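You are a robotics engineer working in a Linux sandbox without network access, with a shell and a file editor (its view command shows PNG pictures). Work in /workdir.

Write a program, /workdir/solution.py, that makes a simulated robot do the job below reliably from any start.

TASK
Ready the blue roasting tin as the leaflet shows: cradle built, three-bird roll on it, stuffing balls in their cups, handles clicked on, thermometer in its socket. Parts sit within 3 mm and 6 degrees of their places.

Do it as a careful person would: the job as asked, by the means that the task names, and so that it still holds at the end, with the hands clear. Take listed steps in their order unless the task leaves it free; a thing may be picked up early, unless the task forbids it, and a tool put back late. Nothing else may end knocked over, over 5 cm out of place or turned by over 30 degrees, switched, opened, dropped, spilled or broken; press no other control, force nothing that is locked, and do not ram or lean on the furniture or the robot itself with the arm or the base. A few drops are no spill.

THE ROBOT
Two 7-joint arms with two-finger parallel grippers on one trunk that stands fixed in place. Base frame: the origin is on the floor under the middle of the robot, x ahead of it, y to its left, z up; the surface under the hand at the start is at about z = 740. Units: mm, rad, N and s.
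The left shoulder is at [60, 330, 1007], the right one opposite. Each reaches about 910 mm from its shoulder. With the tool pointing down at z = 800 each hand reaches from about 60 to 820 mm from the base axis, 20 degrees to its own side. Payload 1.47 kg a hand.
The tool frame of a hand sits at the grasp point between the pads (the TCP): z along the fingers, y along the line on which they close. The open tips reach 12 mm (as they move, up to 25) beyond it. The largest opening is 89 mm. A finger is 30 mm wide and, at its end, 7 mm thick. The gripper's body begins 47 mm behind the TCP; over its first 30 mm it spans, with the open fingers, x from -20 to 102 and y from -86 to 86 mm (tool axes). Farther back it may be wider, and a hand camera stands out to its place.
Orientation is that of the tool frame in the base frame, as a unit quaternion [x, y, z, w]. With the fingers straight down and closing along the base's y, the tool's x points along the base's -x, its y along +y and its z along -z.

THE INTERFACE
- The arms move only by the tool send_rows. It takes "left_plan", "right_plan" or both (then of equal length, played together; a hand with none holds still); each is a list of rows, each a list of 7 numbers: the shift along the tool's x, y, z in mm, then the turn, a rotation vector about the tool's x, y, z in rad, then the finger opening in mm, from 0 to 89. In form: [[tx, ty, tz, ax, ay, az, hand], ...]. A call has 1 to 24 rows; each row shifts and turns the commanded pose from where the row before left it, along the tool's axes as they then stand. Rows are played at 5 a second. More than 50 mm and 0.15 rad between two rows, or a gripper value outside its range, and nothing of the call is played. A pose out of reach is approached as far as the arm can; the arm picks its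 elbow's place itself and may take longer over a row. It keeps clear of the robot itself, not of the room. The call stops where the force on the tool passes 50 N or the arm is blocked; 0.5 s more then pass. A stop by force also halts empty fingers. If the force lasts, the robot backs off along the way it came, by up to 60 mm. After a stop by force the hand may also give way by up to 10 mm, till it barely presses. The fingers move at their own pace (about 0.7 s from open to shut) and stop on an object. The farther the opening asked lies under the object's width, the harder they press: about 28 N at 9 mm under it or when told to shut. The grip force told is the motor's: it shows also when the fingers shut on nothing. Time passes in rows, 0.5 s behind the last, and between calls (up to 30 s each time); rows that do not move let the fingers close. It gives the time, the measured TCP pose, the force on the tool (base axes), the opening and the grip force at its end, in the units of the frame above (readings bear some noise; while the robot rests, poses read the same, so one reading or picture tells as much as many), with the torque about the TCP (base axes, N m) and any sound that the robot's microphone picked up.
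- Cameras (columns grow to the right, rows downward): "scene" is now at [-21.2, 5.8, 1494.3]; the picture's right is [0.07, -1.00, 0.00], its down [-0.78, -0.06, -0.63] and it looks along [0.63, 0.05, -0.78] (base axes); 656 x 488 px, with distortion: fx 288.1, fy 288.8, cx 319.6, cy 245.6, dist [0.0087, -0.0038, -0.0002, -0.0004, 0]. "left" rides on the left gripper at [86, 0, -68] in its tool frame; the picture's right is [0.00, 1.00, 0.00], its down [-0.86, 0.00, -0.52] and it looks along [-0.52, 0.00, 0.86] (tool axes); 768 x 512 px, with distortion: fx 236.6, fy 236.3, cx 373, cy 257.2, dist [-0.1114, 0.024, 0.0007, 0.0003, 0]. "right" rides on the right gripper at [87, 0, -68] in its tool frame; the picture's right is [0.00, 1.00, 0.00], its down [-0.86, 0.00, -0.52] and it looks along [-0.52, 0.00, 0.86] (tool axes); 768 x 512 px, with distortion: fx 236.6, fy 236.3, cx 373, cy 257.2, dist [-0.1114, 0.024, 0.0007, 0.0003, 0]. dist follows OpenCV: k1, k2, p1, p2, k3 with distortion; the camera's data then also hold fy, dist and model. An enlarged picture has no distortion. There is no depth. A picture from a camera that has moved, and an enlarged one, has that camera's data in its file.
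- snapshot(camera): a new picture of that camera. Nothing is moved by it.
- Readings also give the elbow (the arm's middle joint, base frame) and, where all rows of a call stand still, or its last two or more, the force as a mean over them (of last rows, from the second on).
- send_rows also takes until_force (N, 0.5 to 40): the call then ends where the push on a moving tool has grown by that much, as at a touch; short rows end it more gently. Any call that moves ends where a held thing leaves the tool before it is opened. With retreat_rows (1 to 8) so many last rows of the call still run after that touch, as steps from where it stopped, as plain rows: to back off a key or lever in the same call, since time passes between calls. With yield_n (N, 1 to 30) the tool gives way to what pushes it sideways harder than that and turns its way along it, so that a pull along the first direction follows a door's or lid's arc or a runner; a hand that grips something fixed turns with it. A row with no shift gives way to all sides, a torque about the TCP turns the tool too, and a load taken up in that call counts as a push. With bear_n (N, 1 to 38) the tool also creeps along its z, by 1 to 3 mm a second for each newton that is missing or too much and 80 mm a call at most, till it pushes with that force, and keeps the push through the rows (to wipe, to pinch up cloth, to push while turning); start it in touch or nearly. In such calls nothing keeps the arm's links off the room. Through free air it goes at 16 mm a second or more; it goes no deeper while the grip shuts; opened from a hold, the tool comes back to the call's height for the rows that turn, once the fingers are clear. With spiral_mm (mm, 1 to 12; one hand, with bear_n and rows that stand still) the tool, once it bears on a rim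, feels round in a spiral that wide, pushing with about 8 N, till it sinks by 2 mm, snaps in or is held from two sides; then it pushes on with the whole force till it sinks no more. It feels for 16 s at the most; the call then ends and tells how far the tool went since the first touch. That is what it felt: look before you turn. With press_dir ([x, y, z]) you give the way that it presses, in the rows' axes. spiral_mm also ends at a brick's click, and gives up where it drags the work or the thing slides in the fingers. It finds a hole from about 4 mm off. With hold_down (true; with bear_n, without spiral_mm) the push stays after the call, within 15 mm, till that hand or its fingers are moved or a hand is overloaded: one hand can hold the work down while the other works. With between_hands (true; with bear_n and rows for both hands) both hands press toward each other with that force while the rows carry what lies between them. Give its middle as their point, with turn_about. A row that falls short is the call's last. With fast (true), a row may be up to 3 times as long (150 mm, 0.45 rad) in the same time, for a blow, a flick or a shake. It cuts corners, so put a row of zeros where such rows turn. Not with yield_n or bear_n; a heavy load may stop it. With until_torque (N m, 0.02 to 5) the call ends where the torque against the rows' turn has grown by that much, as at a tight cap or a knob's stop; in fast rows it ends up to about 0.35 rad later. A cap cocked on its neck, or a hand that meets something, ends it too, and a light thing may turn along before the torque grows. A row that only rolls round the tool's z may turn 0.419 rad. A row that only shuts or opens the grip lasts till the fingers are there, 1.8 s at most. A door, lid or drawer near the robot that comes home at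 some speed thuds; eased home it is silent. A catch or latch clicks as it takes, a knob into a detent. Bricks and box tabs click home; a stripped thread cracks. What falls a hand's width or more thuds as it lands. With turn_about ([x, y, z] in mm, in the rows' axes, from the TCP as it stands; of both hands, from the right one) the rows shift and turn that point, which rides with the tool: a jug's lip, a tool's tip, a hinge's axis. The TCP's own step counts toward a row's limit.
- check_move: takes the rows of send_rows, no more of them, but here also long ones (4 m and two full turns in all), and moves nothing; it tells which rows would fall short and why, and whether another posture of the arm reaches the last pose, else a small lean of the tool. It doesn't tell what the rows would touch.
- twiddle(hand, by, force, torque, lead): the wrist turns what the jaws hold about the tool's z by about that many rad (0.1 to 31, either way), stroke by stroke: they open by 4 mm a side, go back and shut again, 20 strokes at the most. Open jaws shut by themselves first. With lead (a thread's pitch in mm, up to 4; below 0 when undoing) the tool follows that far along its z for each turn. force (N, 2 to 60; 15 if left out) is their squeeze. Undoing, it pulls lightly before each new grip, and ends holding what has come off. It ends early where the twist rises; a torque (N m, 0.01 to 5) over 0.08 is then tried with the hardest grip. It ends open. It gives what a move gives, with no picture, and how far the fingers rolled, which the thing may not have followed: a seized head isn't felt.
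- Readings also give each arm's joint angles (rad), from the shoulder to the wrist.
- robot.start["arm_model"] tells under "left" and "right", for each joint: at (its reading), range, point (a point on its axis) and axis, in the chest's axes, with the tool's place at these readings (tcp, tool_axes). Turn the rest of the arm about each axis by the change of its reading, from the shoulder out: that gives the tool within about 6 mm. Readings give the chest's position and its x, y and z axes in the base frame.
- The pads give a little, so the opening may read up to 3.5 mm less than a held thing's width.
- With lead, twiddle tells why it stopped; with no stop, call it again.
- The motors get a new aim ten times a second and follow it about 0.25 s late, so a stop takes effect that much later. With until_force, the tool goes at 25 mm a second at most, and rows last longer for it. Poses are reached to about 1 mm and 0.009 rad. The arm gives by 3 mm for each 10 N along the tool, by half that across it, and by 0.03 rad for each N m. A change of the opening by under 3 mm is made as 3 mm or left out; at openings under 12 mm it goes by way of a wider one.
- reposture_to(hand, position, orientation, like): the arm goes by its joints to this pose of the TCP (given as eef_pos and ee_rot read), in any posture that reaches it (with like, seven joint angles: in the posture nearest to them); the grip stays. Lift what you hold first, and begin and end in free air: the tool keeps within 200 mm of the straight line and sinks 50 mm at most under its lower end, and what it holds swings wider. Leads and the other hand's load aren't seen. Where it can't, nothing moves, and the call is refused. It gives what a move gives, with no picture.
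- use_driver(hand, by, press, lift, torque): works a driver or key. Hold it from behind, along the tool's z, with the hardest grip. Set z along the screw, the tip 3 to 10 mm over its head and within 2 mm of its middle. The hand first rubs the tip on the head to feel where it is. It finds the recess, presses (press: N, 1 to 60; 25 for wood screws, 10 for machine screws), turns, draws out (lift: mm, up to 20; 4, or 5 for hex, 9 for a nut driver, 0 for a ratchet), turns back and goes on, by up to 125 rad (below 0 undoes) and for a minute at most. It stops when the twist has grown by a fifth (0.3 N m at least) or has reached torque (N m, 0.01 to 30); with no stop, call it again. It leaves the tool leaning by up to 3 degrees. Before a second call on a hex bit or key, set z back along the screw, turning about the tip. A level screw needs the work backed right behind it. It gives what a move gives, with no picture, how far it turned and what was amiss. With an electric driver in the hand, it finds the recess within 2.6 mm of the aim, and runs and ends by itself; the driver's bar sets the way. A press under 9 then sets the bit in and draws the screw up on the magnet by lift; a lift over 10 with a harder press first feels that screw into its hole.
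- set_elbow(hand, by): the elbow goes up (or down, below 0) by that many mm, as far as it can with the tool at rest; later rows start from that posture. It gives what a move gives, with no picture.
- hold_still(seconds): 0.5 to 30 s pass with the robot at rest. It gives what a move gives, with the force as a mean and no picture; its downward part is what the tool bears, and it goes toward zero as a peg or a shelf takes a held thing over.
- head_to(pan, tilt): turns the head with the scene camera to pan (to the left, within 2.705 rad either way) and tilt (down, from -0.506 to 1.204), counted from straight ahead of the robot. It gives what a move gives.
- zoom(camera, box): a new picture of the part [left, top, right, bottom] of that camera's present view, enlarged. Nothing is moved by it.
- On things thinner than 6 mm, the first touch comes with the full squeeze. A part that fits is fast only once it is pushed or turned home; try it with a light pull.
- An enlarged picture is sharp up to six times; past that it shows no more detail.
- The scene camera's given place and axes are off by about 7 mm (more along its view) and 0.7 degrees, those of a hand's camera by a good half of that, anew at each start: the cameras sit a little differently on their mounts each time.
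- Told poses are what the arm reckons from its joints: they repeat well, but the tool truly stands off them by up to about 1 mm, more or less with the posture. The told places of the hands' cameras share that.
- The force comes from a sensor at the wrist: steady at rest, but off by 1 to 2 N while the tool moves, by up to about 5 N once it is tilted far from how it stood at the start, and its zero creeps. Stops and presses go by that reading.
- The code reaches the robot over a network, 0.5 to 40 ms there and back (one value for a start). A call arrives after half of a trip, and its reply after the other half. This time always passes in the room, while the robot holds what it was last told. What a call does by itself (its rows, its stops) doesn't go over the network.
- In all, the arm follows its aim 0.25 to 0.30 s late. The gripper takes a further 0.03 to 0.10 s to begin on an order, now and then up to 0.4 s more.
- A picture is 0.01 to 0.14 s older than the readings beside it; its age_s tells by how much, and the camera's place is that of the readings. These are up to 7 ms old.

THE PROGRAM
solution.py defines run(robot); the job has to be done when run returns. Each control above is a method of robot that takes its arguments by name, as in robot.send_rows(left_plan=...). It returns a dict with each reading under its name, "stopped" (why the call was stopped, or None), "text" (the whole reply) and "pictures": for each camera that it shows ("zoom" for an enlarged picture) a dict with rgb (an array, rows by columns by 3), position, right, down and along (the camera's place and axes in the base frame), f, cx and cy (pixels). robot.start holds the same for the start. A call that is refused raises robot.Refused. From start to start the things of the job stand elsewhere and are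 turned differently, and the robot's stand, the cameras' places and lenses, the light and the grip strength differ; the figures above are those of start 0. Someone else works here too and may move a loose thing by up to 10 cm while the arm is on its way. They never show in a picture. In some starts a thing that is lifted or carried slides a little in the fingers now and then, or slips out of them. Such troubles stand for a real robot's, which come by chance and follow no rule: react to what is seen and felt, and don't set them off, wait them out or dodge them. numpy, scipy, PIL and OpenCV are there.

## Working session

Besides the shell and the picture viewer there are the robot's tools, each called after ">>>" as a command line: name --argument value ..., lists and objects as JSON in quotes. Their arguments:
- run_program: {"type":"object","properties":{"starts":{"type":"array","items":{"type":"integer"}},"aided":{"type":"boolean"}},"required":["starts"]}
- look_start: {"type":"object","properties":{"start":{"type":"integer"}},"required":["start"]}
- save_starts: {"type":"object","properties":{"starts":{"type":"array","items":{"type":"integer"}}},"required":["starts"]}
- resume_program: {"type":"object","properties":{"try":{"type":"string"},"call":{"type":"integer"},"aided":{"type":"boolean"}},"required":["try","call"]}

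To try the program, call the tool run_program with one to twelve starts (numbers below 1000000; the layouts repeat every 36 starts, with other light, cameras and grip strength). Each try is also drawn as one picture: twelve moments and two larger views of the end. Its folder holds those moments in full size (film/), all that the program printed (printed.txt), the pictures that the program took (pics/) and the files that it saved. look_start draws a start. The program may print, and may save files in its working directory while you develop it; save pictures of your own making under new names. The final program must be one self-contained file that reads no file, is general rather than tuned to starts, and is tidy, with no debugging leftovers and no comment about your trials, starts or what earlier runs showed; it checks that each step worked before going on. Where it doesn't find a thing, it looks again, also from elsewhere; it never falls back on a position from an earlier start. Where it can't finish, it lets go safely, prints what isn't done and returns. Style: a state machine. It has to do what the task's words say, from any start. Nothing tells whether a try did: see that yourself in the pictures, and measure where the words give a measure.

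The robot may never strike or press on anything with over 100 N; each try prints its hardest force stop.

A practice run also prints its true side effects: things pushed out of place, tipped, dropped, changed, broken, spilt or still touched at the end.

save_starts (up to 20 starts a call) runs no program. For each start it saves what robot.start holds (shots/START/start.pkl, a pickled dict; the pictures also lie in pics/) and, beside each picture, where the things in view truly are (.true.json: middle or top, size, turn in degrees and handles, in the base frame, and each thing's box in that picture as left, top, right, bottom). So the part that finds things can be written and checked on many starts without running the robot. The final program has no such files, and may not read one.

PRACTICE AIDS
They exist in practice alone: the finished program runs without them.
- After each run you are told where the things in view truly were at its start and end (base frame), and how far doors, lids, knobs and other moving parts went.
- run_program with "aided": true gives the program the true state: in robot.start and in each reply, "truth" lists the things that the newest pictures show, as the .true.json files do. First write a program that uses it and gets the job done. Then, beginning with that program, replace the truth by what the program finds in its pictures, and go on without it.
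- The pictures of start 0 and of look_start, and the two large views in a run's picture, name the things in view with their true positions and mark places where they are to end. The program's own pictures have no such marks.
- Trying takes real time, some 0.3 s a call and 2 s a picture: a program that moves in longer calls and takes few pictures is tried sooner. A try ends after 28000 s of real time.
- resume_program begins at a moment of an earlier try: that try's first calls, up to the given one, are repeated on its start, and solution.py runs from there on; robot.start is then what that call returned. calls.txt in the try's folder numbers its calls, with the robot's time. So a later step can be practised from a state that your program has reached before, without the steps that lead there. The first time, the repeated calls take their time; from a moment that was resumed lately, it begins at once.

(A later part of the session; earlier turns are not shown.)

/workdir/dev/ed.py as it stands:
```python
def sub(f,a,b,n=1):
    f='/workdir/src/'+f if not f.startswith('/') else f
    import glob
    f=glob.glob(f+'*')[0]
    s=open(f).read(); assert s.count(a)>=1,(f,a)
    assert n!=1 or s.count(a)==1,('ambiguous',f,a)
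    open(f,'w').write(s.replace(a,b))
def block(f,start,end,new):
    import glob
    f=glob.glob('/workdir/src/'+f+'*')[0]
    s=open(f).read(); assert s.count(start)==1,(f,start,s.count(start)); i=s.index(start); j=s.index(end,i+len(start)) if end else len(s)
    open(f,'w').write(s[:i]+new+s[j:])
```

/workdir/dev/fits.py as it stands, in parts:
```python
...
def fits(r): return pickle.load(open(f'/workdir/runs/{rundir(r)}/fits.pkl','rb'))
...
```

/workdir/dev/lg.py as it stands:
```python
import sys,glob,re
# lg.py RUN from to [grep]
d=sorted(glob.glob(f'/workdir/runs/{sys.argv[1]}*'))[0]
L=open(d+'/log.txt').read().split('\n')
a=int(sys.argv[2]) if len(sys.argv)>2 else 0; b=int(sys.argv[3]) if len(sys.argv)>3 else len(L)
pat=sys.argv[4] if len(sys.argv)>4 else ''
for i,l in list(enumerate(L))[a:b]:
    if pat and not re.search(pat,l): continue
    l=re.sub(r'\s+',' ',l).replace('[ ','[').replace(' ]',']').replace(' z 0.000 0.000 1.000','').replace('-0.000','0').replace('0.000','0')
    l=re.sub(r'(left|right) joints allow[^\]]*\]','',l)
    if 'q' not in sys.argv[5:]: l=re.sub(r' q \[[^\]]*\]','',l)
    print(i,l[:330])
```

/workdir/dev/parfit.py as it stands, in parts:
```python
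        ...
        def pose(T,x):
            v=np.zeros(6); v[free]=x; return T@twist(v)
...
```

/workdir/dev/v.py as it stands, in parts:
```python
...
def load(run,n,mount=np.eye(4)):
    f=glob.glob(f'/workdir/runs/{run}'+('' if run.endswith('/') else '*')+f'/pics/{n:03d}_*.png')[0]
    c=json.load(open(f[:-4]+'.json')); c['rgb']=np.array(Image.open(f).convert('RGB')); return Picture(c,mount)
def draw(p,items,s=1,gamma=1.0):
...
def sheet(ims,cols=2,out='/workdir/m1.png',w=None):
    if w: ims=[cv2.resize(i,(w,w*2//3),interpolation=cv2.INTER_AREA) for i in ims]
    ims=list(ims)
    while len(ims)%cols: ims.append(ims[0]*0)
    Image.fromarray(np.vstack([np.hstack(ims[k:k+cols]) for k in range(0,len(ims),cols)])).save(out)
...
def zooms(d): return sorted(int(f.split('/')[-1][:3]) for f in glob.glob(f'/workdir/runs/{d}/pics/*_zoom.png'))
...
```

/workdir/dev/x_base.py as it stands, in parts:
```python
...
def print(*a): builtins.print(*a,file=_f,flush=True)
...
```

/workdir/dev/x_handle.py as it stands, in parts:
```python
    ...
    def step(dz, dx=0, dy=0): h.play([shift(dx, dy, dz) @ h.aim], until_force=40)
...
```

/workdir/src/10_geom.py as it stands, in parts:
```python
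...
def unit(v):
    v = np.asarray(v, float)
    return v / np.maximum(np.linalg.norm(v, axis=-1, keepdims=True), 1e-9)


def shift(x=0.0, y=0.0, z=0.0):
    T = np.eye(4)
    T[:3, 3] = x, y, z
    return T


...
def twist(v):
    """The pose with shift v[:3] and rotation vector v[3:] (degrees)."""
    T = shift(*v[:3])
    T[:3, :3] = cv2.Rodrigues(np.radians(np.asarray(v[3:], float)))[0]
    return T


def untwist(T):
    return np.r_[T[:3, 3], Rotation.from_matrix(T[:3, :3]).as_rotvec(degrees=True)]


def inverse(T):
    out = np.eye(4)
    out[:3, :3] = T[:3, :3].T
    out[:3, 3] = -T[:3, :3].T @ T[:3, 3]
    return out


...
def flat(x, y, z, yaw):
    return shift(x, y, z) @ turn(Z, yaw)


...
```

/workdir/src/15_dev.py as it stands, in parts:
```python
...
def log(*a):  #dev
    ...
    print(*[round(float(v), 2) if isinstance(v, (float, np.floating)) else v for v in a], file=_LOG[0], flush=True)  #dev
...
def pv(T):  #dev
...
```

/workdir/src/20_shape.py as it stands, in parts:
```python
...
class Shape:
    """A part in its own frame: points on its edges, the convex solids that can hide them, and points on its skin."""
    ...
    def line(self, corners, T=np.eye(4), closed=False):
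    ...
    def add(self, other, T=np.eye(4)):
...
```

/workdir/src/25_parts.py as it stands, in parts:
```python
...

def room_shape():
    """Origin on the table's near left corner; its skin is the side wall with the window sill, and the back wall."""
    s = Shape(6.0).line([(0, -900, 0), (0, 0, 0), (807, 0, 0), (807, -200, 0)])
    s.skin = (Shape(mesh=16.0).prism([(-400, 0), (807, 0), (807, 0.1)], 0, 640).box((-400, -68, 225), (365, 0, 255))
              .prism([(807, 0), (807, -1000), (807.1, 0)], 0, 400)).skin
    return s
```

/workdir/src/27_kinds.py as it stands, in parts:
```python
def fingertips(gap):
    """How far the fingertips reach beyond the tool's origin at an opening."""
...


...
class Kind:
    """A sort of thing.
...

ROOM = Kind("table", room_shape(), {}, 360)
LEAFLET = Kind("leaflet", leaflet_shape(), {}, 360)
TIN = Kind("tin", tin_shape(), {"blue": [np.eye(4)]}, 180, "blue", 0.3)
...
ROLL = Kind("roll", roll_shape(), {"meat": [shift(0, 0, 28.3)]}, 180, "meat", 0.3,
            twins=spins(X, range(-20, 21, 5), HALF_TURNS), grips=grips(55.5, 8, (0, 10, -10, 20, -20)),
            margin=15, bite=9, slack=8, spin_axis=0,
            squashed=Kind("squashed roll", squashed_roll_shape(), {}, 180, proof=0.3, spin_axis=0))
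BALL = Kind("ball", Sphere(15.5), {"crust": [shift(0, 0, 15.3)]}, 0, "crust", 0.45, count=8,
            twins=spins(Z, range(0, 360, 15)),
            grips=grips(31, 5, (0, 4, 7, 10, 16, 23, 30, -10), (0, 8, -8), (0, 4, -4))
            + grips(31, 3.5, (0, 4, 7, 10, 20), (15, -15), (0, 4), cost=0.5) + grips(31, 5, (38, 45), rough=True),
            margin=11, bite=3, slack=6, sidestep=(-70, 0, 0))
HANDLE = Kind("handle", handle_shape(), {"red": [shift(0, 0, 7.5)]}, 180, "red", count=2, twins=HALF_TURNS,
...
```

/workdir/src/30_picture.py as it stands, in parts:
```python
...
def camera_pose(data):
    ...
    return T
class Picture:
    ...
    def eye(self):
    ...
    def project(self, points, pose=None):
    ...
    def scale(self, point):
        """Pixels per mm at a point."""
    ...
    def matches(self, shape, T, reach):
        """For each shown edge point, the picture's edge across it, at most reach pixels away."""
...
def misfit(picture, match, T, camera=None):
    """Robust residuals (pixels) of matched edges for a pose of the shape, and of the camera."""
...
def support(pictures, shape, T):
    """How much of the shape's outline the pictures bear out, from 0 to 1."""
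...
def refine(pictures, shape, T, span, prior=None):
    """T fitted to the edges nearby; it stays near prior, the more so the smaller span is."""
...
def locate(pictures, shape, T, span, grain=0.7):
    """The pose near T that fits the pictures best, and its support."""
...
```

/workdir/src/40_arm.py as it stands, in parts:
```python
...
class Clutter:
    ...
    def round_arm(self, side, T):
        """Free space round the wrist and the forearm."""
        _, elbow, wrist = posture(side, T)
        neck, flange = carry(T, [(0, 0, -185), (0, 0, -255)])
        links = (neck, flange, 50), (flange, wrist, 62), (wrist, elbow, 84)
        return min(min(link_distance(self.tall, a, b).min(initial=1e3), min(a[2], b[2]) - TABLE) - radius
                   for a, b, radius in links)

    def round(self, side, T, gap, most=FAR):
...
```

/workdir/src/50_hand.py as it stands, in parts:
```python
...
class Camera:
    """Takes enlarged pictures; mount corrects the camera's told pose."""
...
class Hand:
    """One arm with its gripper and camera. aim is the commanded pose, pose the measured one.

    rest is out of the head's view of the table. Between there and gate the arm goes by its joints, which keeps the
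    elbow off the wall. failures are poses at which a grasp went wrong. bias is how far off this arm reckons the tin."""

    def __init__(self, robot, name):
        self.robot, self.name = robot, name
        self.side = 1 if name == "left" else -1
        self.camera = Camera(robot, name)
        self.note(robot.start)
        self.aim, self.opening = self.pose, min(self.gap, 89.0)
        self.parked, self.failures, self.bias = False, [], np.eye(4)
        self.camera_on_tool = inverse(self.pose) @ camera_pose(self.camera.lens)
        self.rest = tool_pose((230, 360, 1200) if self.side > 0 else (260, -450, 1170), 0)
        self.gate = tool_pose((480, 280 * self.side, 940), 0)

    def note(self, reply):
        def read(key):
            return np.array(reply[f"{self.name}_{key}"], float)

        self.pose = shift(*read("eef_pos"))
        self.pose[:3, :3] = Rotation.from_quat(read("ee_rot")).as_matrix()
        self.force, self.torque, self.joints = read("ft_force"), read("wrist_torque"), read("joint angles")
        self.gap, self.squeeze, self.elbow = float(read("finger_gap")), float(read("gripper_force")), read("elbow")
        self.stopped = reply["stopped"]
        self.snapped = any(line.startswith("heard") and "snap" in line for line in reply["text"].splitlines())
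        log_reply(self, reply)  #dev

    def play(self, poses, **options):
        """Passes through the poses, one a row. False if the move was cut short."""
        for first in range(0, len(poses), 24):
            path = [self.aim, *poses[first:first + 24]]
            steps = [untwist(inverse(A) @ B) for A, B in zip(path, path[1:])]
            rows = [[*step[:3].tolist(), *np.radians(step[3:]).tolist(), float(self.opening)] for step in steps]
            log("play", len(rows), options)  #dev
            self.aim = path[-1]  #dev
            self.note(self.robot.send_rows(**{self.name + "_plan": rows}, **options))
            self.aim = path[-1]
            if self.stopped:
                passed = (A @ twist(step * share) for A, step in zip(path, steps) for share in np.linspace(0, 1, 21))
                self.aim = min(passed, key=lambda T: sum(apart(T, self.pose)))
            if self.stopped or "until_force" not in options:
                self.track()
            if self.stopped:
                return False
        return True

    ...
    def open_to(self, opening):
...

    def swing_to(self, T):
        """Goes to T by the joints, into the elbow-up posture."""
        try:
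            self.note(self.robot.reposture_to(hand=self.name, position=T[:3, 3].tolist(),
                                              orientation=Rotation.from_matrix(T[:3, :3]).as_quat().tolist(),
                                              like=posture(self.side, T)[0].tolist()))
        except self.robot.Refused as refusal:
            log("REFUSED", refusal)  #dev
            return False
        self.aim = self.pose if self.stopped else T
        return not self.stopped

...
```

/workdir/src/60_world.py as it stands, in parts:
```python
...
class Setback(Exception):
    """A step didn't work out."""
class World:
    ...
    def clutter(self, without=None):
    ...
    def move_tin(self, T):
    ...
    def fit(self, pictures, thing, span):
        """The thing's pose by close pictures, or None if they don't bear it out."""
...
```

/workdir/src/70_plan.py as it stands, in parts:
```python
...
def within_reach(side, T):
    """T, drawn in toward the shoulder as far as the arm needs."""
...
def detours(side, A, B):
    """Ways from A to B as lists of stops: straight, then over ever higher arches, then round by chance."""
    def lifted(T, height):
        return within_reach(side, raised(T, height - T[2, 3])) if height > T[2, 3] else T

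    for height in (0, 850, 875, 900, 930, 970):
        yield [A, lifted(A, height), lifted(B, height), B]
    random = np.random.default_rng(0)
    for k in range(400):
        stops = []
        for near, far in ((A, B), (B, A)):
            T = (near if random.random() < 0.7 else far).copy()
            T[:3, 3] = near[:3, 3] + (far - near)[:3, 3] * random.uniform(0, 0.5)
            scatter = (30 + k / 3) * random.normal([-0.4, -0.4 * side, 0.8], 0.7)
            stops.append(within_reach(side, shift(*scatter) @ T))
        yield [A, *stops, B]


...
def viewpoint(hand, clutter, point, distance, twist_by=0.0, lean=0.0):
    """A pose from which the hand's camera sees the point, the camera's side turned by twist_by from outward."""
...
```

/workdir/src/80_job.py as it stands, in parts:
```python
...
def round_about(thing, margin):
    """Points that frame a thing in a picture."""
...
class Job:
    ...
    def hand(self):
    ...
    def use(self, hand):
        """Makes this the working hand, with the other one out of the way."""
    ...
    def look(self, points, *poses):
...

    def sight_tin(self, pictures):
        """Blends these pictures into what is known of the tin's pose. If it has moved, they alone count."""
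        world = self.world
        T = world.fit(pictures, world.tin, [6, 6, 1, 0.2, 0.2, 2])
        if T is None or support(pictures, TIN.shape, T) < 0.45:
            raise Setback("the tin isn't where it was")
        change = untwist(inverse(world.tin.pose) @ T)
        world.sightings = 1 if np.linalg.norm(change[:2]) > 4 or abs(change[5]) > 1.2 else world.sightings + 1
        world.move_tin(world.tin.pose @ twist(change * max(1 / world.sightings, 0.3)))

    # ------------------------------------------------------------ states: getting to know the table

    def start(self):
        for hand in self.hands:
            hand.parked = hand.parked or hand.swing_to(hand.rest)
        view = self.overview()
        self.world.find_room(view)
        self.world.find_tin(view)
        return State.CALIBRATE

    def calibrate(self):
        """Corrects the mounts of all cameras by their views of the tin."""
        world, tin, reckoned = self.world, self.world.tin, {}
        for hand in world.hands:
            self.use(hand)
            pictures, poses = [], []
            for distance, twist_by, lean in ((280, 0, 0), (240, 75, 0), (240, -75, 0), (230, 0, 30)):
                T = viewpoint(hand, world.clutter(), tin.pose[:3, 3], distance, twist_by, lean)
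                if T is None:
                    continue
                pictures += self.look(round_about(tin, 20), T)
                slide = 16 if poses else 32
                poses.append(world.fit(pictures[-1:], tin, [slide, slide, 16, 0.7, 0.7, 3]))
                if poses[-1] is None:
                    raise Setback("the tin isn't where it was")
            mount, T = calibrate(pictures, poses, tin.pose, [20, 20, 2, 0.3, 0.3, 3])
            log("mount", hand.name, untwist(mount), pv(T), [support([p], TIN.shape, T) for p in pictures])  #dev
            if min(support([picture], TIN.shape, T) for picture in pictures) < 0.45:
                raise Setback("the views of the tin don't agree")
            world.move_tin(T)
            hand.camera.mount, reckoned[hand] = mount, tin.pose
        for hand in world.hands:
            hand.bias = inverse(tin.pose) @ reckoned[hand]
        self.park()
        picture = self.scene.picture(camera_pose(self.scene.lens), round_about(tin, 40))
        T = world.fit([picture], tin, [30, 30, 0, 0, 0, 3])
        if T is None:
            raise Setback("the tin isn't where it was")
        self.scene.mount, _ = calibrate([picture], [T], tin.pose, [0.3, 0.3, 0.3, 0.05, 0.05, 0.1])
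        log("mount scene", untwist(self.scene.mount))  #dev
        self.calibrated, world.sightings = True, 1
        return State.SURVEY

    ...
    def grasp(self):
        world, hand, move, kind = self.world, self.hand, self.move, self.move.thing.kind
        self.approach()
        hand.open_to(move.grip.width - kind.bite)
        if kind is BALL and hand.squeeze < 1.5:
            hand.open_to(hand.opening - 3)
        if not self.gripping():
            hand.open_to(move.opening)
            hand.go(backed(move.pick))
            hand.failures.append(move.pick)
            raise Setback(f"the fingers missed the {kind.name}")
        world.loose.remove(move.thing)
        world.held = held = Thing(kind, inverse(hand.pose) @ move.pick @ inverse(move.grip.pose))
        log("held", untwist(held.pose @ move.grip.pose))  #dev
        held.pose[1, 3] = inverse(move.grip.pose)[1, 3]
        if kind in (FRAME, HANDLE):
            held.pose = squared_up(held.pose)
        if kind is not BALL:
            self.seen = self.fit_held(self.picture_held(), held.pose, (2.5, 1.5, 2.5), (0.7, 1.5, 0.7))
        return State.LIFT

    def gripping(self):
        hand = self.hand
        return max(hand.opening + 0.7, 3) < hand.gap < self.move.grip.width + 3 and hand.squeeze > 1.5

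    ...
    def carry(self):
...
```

View /workdir/m1.png

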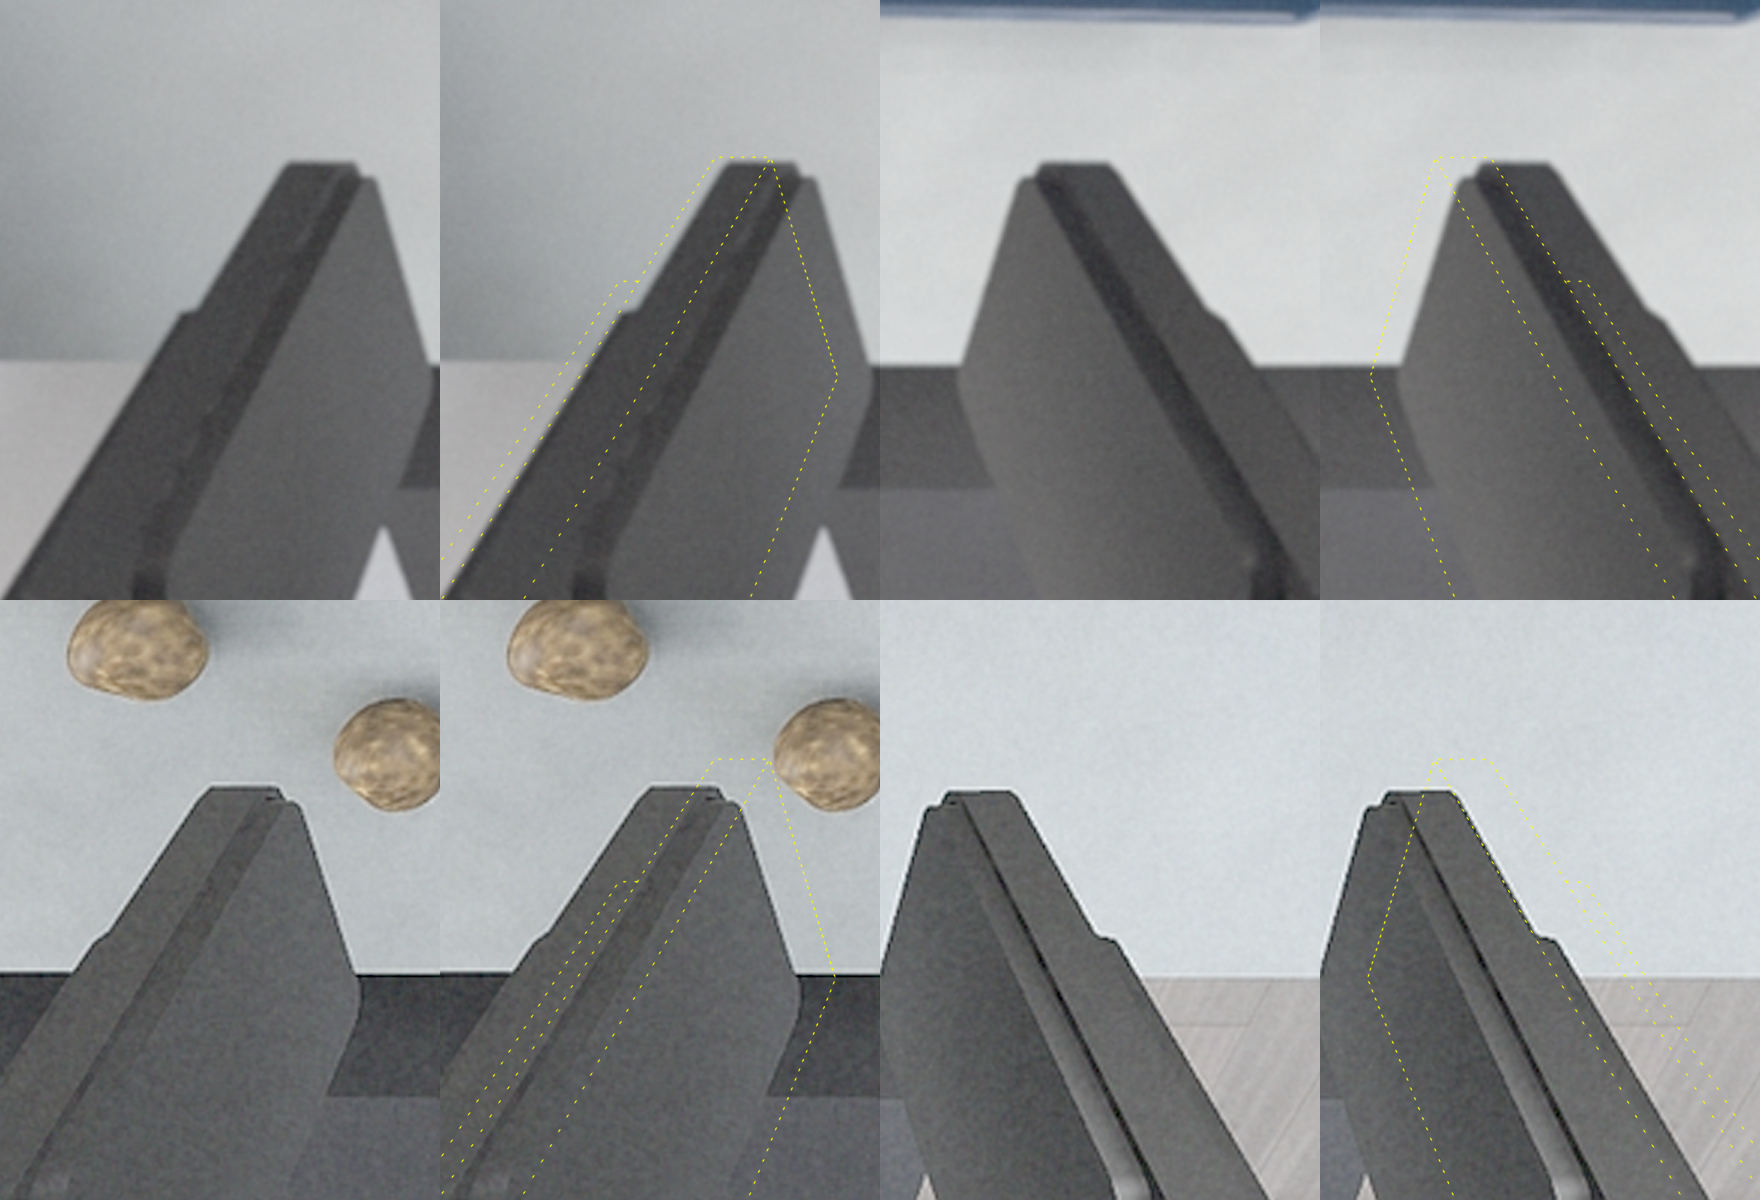

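```bash
cd /workdir && cat > dev/fingfit.py <<'E'
import sys; sys.path.insert(0,'/workdir/dev')
from fits import *
def cot(st,name):
    S=pickle.load(open(f'/workdir/shots/{st}/start.pkl','rb'))
    T=shift(*S[name+'_eef_pos']); T[:3,:3]=Rotation.from_quat(S[name+'_ee_rot']).as_matrix()
    return inverse(T)@camera_pose(S['pictures'][name])
def cams():
    out=[]
    for st in (0,1,2,4,6,7,8,9,10,12,13):
        r=f'024_start{st}'; L=open(f'/workdir/runs/{r}/log.txt').read().split('\n'); F=[f for f in fits(r+'/'*0) if f[0]=='tin'] if 0 else None
        F=[f for f in pickle.load(open(f'/workdir/runs/{r}/fits.pkl','rb')) if f[0]=='tin']; k=-1; cur=[]; got={}
        z=zooms(r)
        for l in L:
            if l.startswith('== CALIB'): cur=[]
            if l.startswith('  fit tin'): k+=1; cur.append(F[k])
            m=re.match(r'mount (left|right) \[(.*?)\] \((\S+) (\S+) (\S+) yaw (\S+)',l)
            if m:
                got[m[1]]=(st,m[1],[z[f[1][0]] for f in cur],[f[3] for f in cur],np.array(m[2].split(),float),flat(*map(float,m.groups()[2:]))); cur=[]
            if l.startswith('== CHOOSE'): break
        out+=got.values()
    return out
def pics(c):
    st,name,nums,poses,mount,tin=c; ps=[load(f'024_start{st}/',n) for n in nums]; C=cot(st,name)
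    for p in ps: p.tool=p.told@inverse(C)
    return ps
def lines(q,gap=88.8):
    y,tip=gap/2,fingertips(gap); out=[]
    for ends in (((15,2.3,q[0]),(15,6.2,q[0])),((12,q[1],-1.3),(-12,q[2],-1.3)),((15,7+q[3],-1),(15,7+q[4],-13)),((15,q[5],-4),(15,q[6],-36)),((9,13+q[7],-12),(9,13+q[8],-34))):
        s=Shape(1.0)
        for k in (1,-1): s.line((np.array(ends)+[0,y,tip])*[1,k,1])
        out.append(s)
    return out
def whole(q):
    s=Shape()
    for l in lines(q): s.add(l)
    return s
if __name__=='__main__':
    CS=cams(); pickle.dump(CS,open('/workdir/dev/cams.pkl','wb')); ims=[]
    for c in CS[:12:2]:
        ps=pics(c); p=ps[0]; p.pose=p.told@twist(c[4])
        im=draw(p,[(whole(np.zeros(9)),p.tool)],3,0.55); u,w=(p.project(carry(p.tool,(10,0,0)))*3).astype(int)
        im=np.pad(im,((300,300),(0,0),(0,0))); ims.append(im[w+300-170:w+300+170,u-460:u+460])
    sheet(ims,2); print(len(CS))
E
python3 dev/fingfit.py
```

```text
22
```

View /workdir/m1.png

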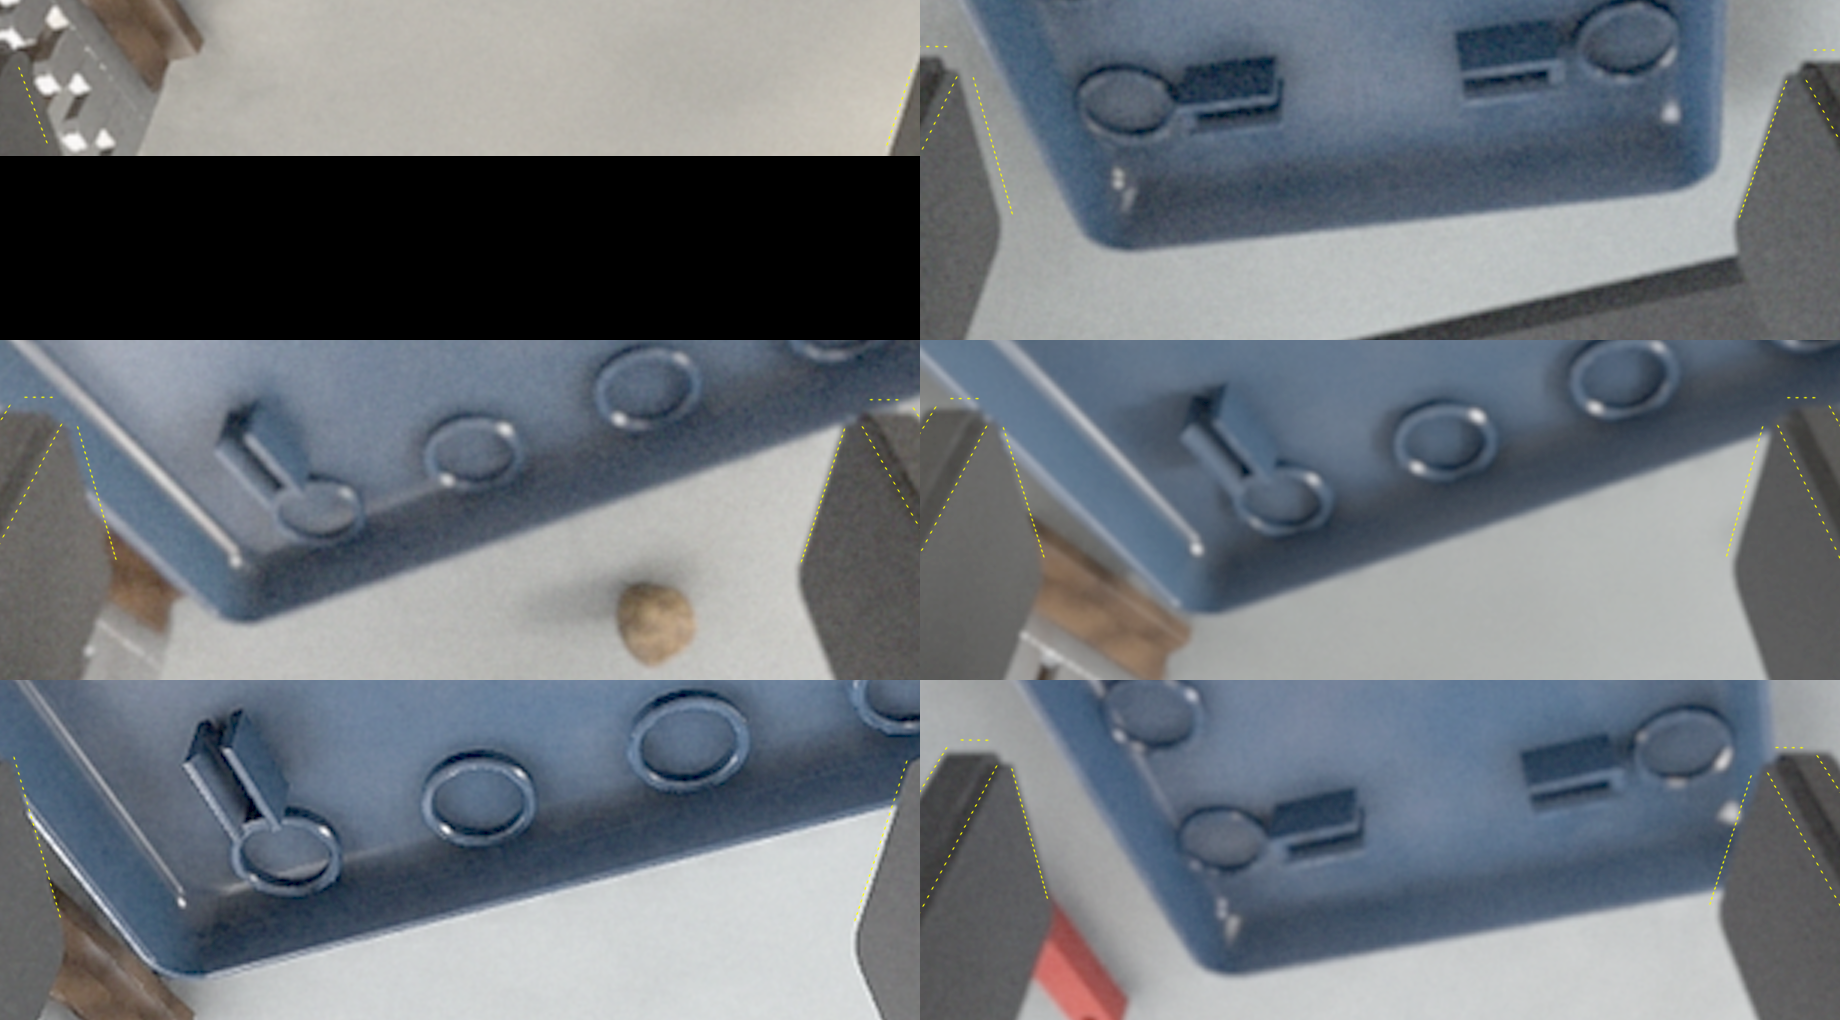

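```bash
cd /workdir && cat > /tmp/f2.py <<'E'
import sys; sys.path.insert(0,'/workdir/dev')
from fingfit import *
CS=pickle.load(open('/workdir/dev/cams.pkl','rb'))
# work in the tool frame
data=[]
for c in CS:
    ps=pics(c)
    for p in ps: p.pose=inverse(p.tool)@p.told@twist(c[4])
    data.append(ps)
q=np.array([-3.0,0,0,0,0,0,0,0,0]); Ts=[np.eye(4)]*len(CS)
for it in range(4):
    Ts=[locate(ps,whole(q),np.eye(4),[4,4,4,0,0,0],0.4) if it<2 else (refine(ps,whole(q),T[0],[9,9,9,0,0,0],np.eye(4)),0) for ps,T in zip(data,Ts)]
    off=np.array([T[:3,3] for T,_ in Ts]); print('mean',off.mean(0),'sd',off.std(0))
    mean=off.mean(0)*[1,0,1]
    obs=[]
    for ps,(T,_) in zip(data,Ts):
        for p in ps:
            for j,l in enumerate(lines(q)):
                m=p.matches(l,T,4)
                if len(m[0]): obs.append((p,T[:3,3],j,np.array([np.abs(l.points-x).sum(1).argmin() for x in m[0]]),m))
    def res(qq):
        ls=lines(qq); return np.concatenate([misfit(p,(ls[j].points[np.minimum(i,len(ls[j].points)-1)],*m[1:]),shift(*(t-mean))) for p,t,j,i,m in obs])
    r=least_squares(res,q,diff_step=None,max_nfev=15); q=r.x; print(it,q,np.sqrt((r.fun**2).mean()))
    Ts=[(shift(*-mean)@T,0) for T,_ in Ts]
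for c,ps,(T,_) in zip(CS,data,Ts):
    singles=np.array([locate([p],whole(q),np.eye(4),[4,4,4,0,0,0],0.4)[0][:3,3] for p in ps])
    print(c[0],c[1],T[:3,3],'single sd',singles.std(0),[round(float(support(ps,l,T)),2) for l in lines(q)])
np.save('/tmp/q.npy',q)
E
time python3 /tmp/f2.py
```

```text
mean [ 0.05  0.04 -0.47] sd [0.92 0.69 0.56]
0 [-1.85  0.26  0.34  0.57  0.64 -0.07 -0.1  -0.04  0.14] 0.3959635249376296
mean [-0.01  0.04  0.  ] sd [0.91 0.68 0.53]
1 [-1.82  0.26  0.33  0.57  0.64 -0.08 -0.11 -0.06  0.14] 0.3924749487441701
mean [-0.    0.04 -0.  ] sd [0.91 0.68 0.54]
2 [-1.82  0.26  0.33  0.57  0.64 -0.08 -0.11 -0.06  0.14] 0.3922236481280282
mean [-0.    0.04 -0.  ] sd [0.91 0.68 0.54]
3 [-1.82  0.26  0.33  0.57  0.64 -0.08 -0.11 -0.06  0.14] 0.3925016515595221
0 left [0.45 1.03 0.99] single sd [0.01 0.04 0.2 ] [0.69, 0.77, 0.78, 0.61, 0.84]
0 right [-0.19 -0.63  0.68] single sd [0.08 0.02 0.03] [0.55, 0.66, 0.64, 0.64, 0.8]
1 left [ 0.68 -0.95 -0.53] single sd [0.01 0.03 0.1 ] [0.61, 0.8, 0.74, 0.58, 0.78]
1 right [0.86 1.38 0.09] single sd [0.02 0.03 0.2 ] [0.47, 0.69, 0.71, 0.53, 0.83]
2 left [-0.16 -0.67 -0.52] single sd [0.05 0.01 0.07] [0.5, 0.69, 0.76, 0.48, 0.82]
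2 right [1.33 0.6  0.3 ] single sd [0.02 0.01 0.05] [0.56, 0.62, 0.6, 0.51, 0.89]
4 left [ 0.98  0.39 -1.  ] single sd [0.04 0.01 0.1 ] [0.48, 0.66, 0.77, 0.68, 0.85]
4 right [-1.01  0.93  0.67] single sd [0.03 0.03 0.06] [0.54, 0.7, 0.66, 0.6, 0.88]
6 left [-1.25  0.27 -0.11] single sd [0.01 0.02 0.14] [0.53, 0.75, 0.75, 0.75, 0.89]
6 right [ 0.74 -0.94  0.58] single sd [0.07 0.02 0.08] [0.73, 0.79, 0.66, 0.72, 0.79]
7 left [ 0.4   0.97 -0.06] single sd [0.02 0.02 0.37] [0.66, 0.69, 0.64, 0.61, 0.87]
7 right [-1.71  0.28  0.56] single sd [0.05 0.02 0.01] [0.72, 0.9, 0.71, 0.52, 0.73]
8 left [ 1.17  0.27 -0.68] single sd [0.02 0.02 0.05] [0.57, 0.7, 0.69, 0.6, 0.88]
8 right [-1.13  0.45 -0.06] single sd [0.02 0.02 0.05] [0.58, 0.8, 0.7, 0.54, 0.85]
9 left [-1.3  -0.18 -0.8 ] single sd [0.01 0.02 0.03] [0.44, 0.82, 0.68, 0.84, 0.85]
9 right [ 1.18 -0.65 -0.47] single sd [0.02 0.03 0.11] [0.49, 0.69, 0.65, 0.64, 0.75]
10 left [-0.91  0.01  0.31] single sd [0.01 0.02 0.1 ] [0.6, 0.77, 0.7, 0.73, 0.87]
10 right [ 0.67 -0.57  0.67] single sd [0.03 0.02 0.04] [0.54, 0.81, 0.7, 0.77, 0.87]
12 left [-0.69  0.36 -0.44] single sd [0.02 0.02 0.1 ] [0.47, 0.67, 0.69, 0.69, 0.85]
12 right [ 0.09 -0.81 -0.03] single sd [0.03 0.05 0.08] [0.53, 0.7, 0.67, 0.6, 0.9]
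13 left [-0.57 -0.05 -0.03] single sd [0.05 0.03 0.23] [0.56, 0.71, 0.78, 0.55, 0.83]
13 right [ 0.39 -0.62 -0.13] single sd [0.05 0.02 0.09] [0.64, 0.79, 0.69, 0.55, 0.92]
real	0m40.623s
user	0m40.609s
sys	0m2.574s
```

```bash
cd /workdir && cat > /tmp/f3.py <<'E'
import sys; sys.path.insert(0,'/workdir/dev')
from fingfit import *
CS=pickle.load(open('/workdir/dev/cams.pkl','rb')); q=np.load('/tmp/q.npy'); W=whole(q)
out=[]
for c in CS:
    ps=pics(c)
    m4=twist(c[4]); mount,T=calibrate(ps[:3],c[3][:3],c[5],[20,20,0.3,0.15,0.15,3]); sup=min(support([p],TIN.shape,T) for p in ps[:3])
    for p in ps: p.pose=inverse(p.tool)@p.told@mount
    A,pr=locate(ps[:3],W,np.eye(4),[5,5,5,0,0,0],0.4)
    B=refine(ps[:3],W,A,[9,9,9,1,1,1],np.eye(4)); singles=np.array([untwist(refine([p],W,A,[9,9,9,1,1,1],np.eye(4))) for p in ps[:3]])
    print(c[0],c[1][0],len(ps),'dm',untwist(inverse(m4)@mount),'%.2f %.2f'%(sup,pr),untwist(B),singles.std(0)[3:]); out.append(np.r_[A[:3,3],untwist(B)])
out=np.array(out); print(out.mean(0),out.std(0))
E
time python3 /tmp/f3.py
```

```text
0 l 4 dm [ 0.39 -0.06 -0.01 -0.02 -0.11  0.13] 0.70 0.78 [ 0.49  1.03  0.91  0.21 -0.09 -0.16] [0.04 0.03 0.07]
0 r 4 dm [ 0.41 -0.1   0.1  -0.01 -0.12  0.08] 0.67 0.74 [-0.16 -0.51  0.79  0.11 -0.05  0.06] [0.08 0.02 0.06]
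1 l 4 dm [-0.06  0.07  0.07  0.01  0.01 -0.02] 0.63 0.72 [ 0.57 -0.95 -0.47  0.02 -0.19  0.06] [0.08 0.08 0.04]
1 r 4 dm [ 2.54 -0.03  0.07  0.02 -0.59  1.02] 0.70 0.67 [0.8  1.95 0.14 0.1  0.02 0.61] [0.02 0.02 0.11]
2 l 4 dm [ 3.24  0.12 -2.62  0.05 -0.27 -0.09] 0.56 0.69 [ 1.13  2.06 -2.72  0.24  0.09 -0.26] [0.11 0.04 0.12]
2 r 4 dm [ 1.19 -0.15  0.06 -0.04 -0.27  0.43] 0.73 0.63 [ 1.41  0.98  0.32 -0.01 -0.05  0.53] [0.02 0.   0.02]
4 l 4 dm [ 1.14  0.01  0.1   0.01 -0.25  0.32] 0.71 0.76 [ 0.95  0.8  -0.9   0.14  0.03  0.27] [0.07 0.07 0.15]
4 r 4 dm [ 0.35  0.02  0.01  0.01 -0.07  0.09] 0.75 0.73 [-1.03  1.13  0.65  0.03  0.02  0.27] [0.01 0.02 0.03]
6 l 4 dm [-0.52  0.02  0.04  0.    0.12 -0.16] 0.71 0.80 [-1.25 -0.05 -0.09  0.03  0.24 -0.44] [0.04 0.03 0.03]
6 r 4 dm [-0.15 -0.09 -0.08 -0.03  0.08 -0.08] 0.83 0.80 [ 0.81 -0.88  0.47  0.09  0.06 -0.11] [0.03 0.02 0.03]
7 l 4 dm [-1.13  0.12  0.06  0.02  0.26 -0.34] 0.64 0.70 [ 0.26  0.38  0.01  0.12  0.03 -0.88] [0.07 0.05 0.08]
7 r 4 dm [-0.7  -0.04 -0.03 -0.    0.32 -0.56] 0.73 0.76 [-1.7   0.56  0.55  0.19  0.05 -0.68] [0.04 0.01 0.01]
8 l 4 dm [-0.18 -0.07  0.07 -0.01  0.05 -0.12] 0.74 0.75 [ 1.2   0.36 -0.61 -0.11  0.    0.18] [0.01 0.05 0.04]
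8 r 4 dm [-0.31  0.02  0.07  0.02  0.08 -0.05] 0.72 0.71 [-1.15  0.33 -0.02 -0.07  0.04 -0.04] [0.06 0.01 0.06]
9 l 4 dm [ 0.79 -0.14  0.08 -0.02 -0.19  0.32] 0.76 0.83 [-1.29 -0.07 -0.77  0.05 -0.03 -0.1 ] [0.04 0.03 0.05]
9 r 4 dm [ 0.44 -0.   -0.02 -0.   -0.1   0.19] 0.68 0.71 [ 1.19 -0.45 -0.53 -0.08 -0.12  0.43] [0.01 0.03 0.03]
10 l 4 dm [ 1.93  0.02  0.13  0.01 -0.45  0.78] 0.70 0.79 [-0.98  0.4   0.48 -0.12 -0.09  0.27] [0.09 0.05 0.04]
10 r 4 dm [ 0.72  0.2   0.03  0.05 -0.18  0.32] 0.76 0.83 [ 0.52 -0.41  0.64 -0.03 -0.01  0.26] [0.06 0.08 0.04]
12 l 4 dm [ 7.33  1.71  0.98  0.12 -1.55  2.1 ] 0.67 0.58 [-2.43  3.18 -0.29 -0.01  0.05  2.55] [0.16 0.04 0.27]
12 r 4 dm [-0.03  0.03 -0.    0.01  0.01 -0.02] 0.71 0.72 [ 0.09 -0.64 -0.14  0.02  0.12  0.48] [0.05 0.06 0.09]
13 l 4 dm [ 1.05  0.23  0.02  0.05 -0.29  0.72] 0.61 0.69 [-0.71 -0.19 -0.17 -0.12 -0.04  0.2 ] [0.02 0.06 0.1 ]
13 r 4 dm [ 0.48 -0.08  0.02 -0.01 -0.12  0.3 ] 0.69 0.73 [ 0.39 -0.7  -0.09 -0.1   0.14 -0.13] [0.05 0.04 0.05]
[-0.03  0.35 -0.06 -0.04  0.38 -0.08  0.03  0.01  0.15] [1.07 0.98 0.77 1.07 1.02 0.76 0.11 0.09 0.64]
real	0m17.043s
user	0m16.507s
sys	0m0.625s
```

```bash
cd /workdir && cp -r src /tmp/src_024 && cat > /tmp/e1.py <<'E'
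import sys; sys.path.insert(0,'/workdir/dev')
from ed import *
# ---- fingers model
sub('25','''def room_shape():''','''def fingers_shape():
    """The edges of the fully open fingers that the hand's own camera sees, in the tool frame."""
    s = Shape(1.0)
    for ends, k in itertools.product((((15, 46.7, 10.3), (15, 50.6, 10.3)), ((12, 44.7, 10.8), (-12, 44.7, 10.8)),
                                      ((15, 52, 11), (15, 52, -1)), ((15, 44.3, 8), (15, 44.3, -24)),
                                      ((9, 57.35, 0), (9, 57.55, -22))), (1, -1)):
        s.line(np.multiply(ends, (1, k, 1)))
    return s


def room_shape():''')
sub('27','''ROOM = Kind(''','''FINGERS = fingers_shape()
ROOM = Kind(''')
block('35','def calibrate(',None,'''def calibrate(*targets):
    """The mount of the camera that saw the targets, and how far each of them stands off its expected pose.

    A target is a shape, how far off it may be (mm, degrees) and its views: a picture, the expected and the seen pose."""
    slack = np.array([(6, 6, 12, 0.7, 0.7, 0.7)] + [target[1] for target in targets], float)
    views = [(k, shape, *view) for k, (shape, _, some) in enumerate(targets, 1) for view in some]
    v = np.zeros(slack.size)

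    def poses(values):
        return [twist(row) for row in values.reshape(-1, 6) * slack]

    def residuals(values):
        offs = poses(values)
        return np.concatenate([misfit(p, match, expected @ offs[k], p.told @ offs[0])
                               for (k, _, p, expected, _), match in zip(views, found)] + [2 * values])

    for reach in (1.2, 1.0, 0.7, 0.6):
        found = [p.matches(shape, seen, max(1.5, reach * p.scale(seen[:3, 3]))) for _, shape, p, _, seen in views]
        v = least_squares(residuals, v, method="lm", max_nfev=1500, ftol=1e-5).x
        views = [(k, shape, p, expected, expected @ poses(v)[k]) for k, shape, p, expected, _ in views]
        for view in views:
            view[2].pose = view[2].told @ poses(v)[0]
    return poses(v)


def finger_views(pictures):
    """Views of the open fingers for calibrate, from the pictures of one hand's camera."""
    bare = [copy.copy(picture) for picture in pictures]
    for picture in bare:
        picture.screens = []
    offs = [inverse(p.tool) @ locate([p], FINGERS, p.tool, [9, 9, 12, 0, 0, 1], 0.5)[0] for p in bare]
    off = max(offs, key=lambda off: sum(support([p], FINGERS, p.tool @ off) for p in bare))
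    return [(picture, picture.tool, picture.tool @ off) for picture in bare]


''')
# ---- the hand's true tip
sub('50','''    elbow off the wall. failures are poses at which a grasp went wrong. bias is how far off this arm reckons the tin."""''',
'''    elbow off the wall. failures are poses at which something went wrong. tip is where the fingers truly stand in the
    told tool frame, and bias is how far off this arm reckons the tin."""''')
sub('50','''        self.camera = Camera(robot, name)
        self.note''','''        self.camera, self.tip = Camera(robot, name), np.eye(4)
        self.note''')
sub('50','''        self.pose = shift(*read("eef_pos"))
        self.pose[:3, :3] = Rotation.from_quat(read("ee_rot")).as_matrix()
''','''        told = shift(*read("eef_pos"))
        told[:3, :3] = Rotation.from_quat(read("ee_rot")).as_matrix()
        self.pose = told @ self.tip
''')
sub('50','''    def play(self, poses, **options):''','''    def move_tip(self, by):
        self.tip, self.pose, self.aim = self.tip @ by, self.pose @ by, self.aim @ by
        self.camera_on_tool = inverse(by) @ self.camera_on_tool

    def play(self, poses, **options):''')
sub('50','''            rows = [[*step[:3].tolist(), *np.radians(step[3:]).tolist(), float(self.opening)] for step in steps]
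''','''            told = (untwist(self.tip @ twist(step) @ inverse(self.tip)) for step in steps)
            rows = [[*step[:3].tolist(), *np.radians(step[3:]).tolist(), float(self.opening)] for step in told]
''')
sub('50','position=T[:3, 3].tolist(),','position=(T @ inverse(self.tip))[:3, 3].tolist(),')
sub('50','''    def swing_to(self, T):''','''    def pinch(self, opening):
        """Shuts the fingers on something soft, a little farther each time, till they hold it lightly."""
        for _ in range(4):
            self.open_to(opening)
            if self.squeeze > 2.3:
                break
            self.open_to(opening + 3.5)
            opening -= 1.1

    def swing_to(self, T):''')
block('80','''        for hand in world.hands:
            self.use(hand)
            pictures, poses''','''        for hand in world.hands:
            hand.bias''','''        for hand in world.hands:
            self.use(hand)
            hand.opening, views = 89.0, []
            for distance, twist_by in ((280, 0), (240, 75), (240, -75)):
                T = viewpoint(hand, world.clutter(), tin.pose[:3, 3], distance, twist_by)
                if T is not None:
                    picture, = self.look(np.r_[round_about(tin, 25), carry(T, FINGERS.points)], T)
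                    slide = 18 if views else 48
                    views.append((picture, self.find_tin_in(picture, [slide, slide, 16, 0.7, 0.7, 3])))
                    world.move_tin(views[-1][1])
            if not views:
                raise Setback("the tin is out of reach")
            fingers = finger_views([picture for picture, _ in views])
            hand.camera.mount, off, tip = calibrate(
                (TIN.shape, [20, 20, 0, 0.2, 0.2, 3], [(picture, tin.pose, T) for picture, T in views]),
                (FINGERS, [0.3, 0.3, 0.3, 0, 0, 0], fingers))
            proofs = [support([picture], TIN.shape, tin.pose @ off) for picture, _ in views]
            proofs.append(np.mean([support([picture], FINGERS, tool @ tip) for picture, tool, _ in fingers]))
            log("mount", hand.name, untwist(hand.camera.mount), pv(tin.pose @ off), "tip", tip[:3, 3], np.round(proofs, 2))  #dev
            if min(proofs) < 0.45 or np.linalg.norm(tip[:3, 3]) > 5:
                raise Setback("the views of the tin and of the fingers don't agree")
            world.move_tin(tin.pose @ off)
            hand.move_tip(tip)
            reckoned[hand] = tin.pose
''')
block('80','''        T = world.fit([picture], tin, [30, 30, 0, 0, 0, 3])''','''        log("mount scene"''','''        seen = self.find_tin_in(picture, [48, 48, 0, 0, 0, 3])
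        self.scene.mount, _ = calibrate((TIN.shape, [0.3, 0.3, 0.3, 0.05, 0.05, 0.1], [(picture, tin.pose, seen)]))
''')
sub('80','''round_about(tin, 40))''','''round_about(tin, 50))''')
block('80','''    def sight_tin(self''','''    # ------------------------------------------------------------ states: getting''','''    def find_tin_in(self, picture, span):
        T = self.world.fit([picture], self.world.tin, span)
        if T is None:
            raise Setback("the tin isn't where it was")
        return T

    def sight_tin(self, pictures):
        """Blends these pictures into what is known of the tin's pose (if it has moved, they alone count).

        The cameras' poses are then shifted to match, so that the pictures measure against the tin."""
        world = self.world
        T = world.fit(pictures, world.tin, [6, 6, 1, 0.2, 0.2, 2])
        if T is None or support(pictures, TIN.shape, T) < 0.45:
            raise Setback("the tin isn't where it was")
        change = untwist(inverse(world.tin.pose) @ T)
        world.sightings = 1 if np.linalg.norm(change[:2]) > 4 or abs(change[5]) > 1.2 else world.sightings + 1
        world.move_tin(world.tin.pose @ twist(change * max(1 / world.sightings, 0.4)))
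        for picture in pictures:
            picture.pose = world.tin.pose @ inverse(T) @ picture.pose

''')
# ---- gripping
sub('80','''        hand.open_to(move.grip.width - kind.bite)
        if kind is BALL and hand.squeeze < 1.5:
            hand.open_to(hand.opening - 3)
''','''        (hand.pinch if kind in (BALL, ROLL) else hand.open_to)(move.grip.width - kind.bite)
''')
sub('80','''        hand = self.hand
        return max(hand.opening + 0.7, 3) < hand.gap < self.move.grip.width + 3 and hand.squeeze > 1.5''','''        return 2.5 < self.hand.gap < self.move.grip.width + 3 and self.hand.squeeze > 1''')
sub('27','margin=11, bite=3, slack=6','margin=11, bite=2.6, slack=6')
# ---- arm room
sub('40','''        links = (neck, flange, 50), (flange, wrist, 62), (wrist, elbow, 84)
''','''        hinge, middle = 35 * unit(np.cross(wrist - elbow, T[:3, 2])), 0.6 * wrist + 0.4 * elbow
        links = ((neck, flange, 50), (flange, wrist, 52), (wrist - hinge, wrist + hinge, 52), (wrist, middle, 62),
                 (middle, elbow, 84))
''')
sub('70','''            stops.append(within_reach(side, shift(*scatter) @ T))''','''            scatter[2] = max(scatter[2], min(A[2, 3], B[2, 3]) - T[2, 3])
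            stops.append(within_reach(side, shift(*scatter) @ T))''')
E
python3 /tmp/e1.py && python3 dev/lg.py 024_start0 0 9999 "^move|SETBACK" | tail -22; grep -h "isn't where" runs/02[34]*/printed.txt | sort | uniq -c; for r in runs/02[34]_*; do echo $r $(grep -c "== GRASP" $r/log.txt) $(grep -c "left the tool" $r/log.txt) $(grep -c SLID $r/log.txt); done
```

```text
97 move left frame (565.2 266.1 791.4 yaw -4.9 z 0.139 -0.012 -0.990) -> (662.5 -34.8 787.4 yaw 0.2 z 0.139 0.001 -0.990) True
174 move left frame (572.8 312.9 791.7 yaw -4.8 z 0 0 -1.000) -> (664.2 154.9 787.7 yaw 0.3 z 0 0 -1.000) True
252 move left rod (738.7 364.1 779.9 yaw -94.5 z 0.014 0.173 -0.985) -> (665.1 56.1 789.8 yaw -89.7 z -0.001 0.174 -0.985) True
330 move left rod (706.8 366.6 779.9 yaw 85.5 z 0.014 0.173 -0.985) -> (687.6 63.2 800.2 yaw -88.8 z -0.085 -0.174 -0.981) True
404 move left rod (768.8 361.7 779.8 yaw -93.6 z 0.099 0.166 -0.981) -> (640.3 55.7 800.0 yaw -88.0 z 0.170 0.174 -0.970) True
474 move left rod (799.0 359.3 779.6 yaw 87.3 z 0.184 0.160 -0.970) -> (704.7 63.3 806.3 yaw -90.6 z 0.087 -0.173 -0.981) True
548 move left rod (829.1 357.0 779.2 yaw -91.9 z 0.268 0.153 -0.951) -> (624.9 55.7 806.3 yaw -90.6 z -0.087 0.173 -0.981) True
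624 SETBACK the rod doesn't sit right
656 move left rod (619.1 57.5 805.3 yaw -89.7 z 0.259 0.002 -0.966) -> (623.0 59.5 806.7 yaw -89.7 z 0 0 -1.000) True
734 move right roll (735.1 -251.4 786.0 yaw 89.9 z 0 0 -1.000) -> (663.6 59.6 817.1 yaw 90.3 z 0.087 0 -0.996) True
815 SETBACK the roll doesn't sit right
846 move left roll (665.6 64.2 817.0 yaw -90.0 z 0 -0.030 -1.000) -> (665.3 60.2 817.1 yaw -89.7 z 0 0 -1.000) True
923 move left ball (475.9 -63.1 773.9 yaw -105.0 z -0.045 -0.168 -0.985) -> (743.3 26.8 777.9 yaw 0.3 z 0.174 0.001 -0.985) True
976 move right ball (623.3 -174.8 779.9 yaw 0.0 z 0.067 0.259 -0.964) -> (753.2 -44.6 779.9 yaw 0.3 z 0.066 0.259 -0.964) True
1023 SETBACK the ball doesn't go down into its place
1071 SETBACK the ball doesn't go down into its place
1127 move right ball (499.0 -43.6 777.0 yaw 30.2 z -0.069 0.255 -0.964) -> (754.0 -43.8 779.9 yaw 0.5 z 0.065 0.259 -0.964) True
1170 SETBACK the ball doesn't go down into its place
1218 SETBACK the ball doesn't go down into its place
      1 Stopped because the tin isn't where it was. Not in place: 2 x frame, 5 x rod, 1 x roll, 8 x ball, 2 x handle, 1 x thermometer
      1 setback in AIM the rod isn't where it was
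      5 setback in CALIBRATE the tin isn't where it was
runs/023_start1 9 2 0
runs/023_start3 23 0 1
runs/023_start5 22 0 1
runs/024_start0 13 1 2
runs/024_start1 10 3 1
runs/024_start10 25 0 3
runs/024_start11 0 0 0
runs/024_start12 18 0 0
runs/024_start13 20 0 2
runs/024_start2 18 0 3
runs/024_start4 21 0 1
runs/024_start6 21 2 8
runs/024_start7 19 0 4
runs/024_start8 21 1 4
runs/024_start9 2 1 0
```

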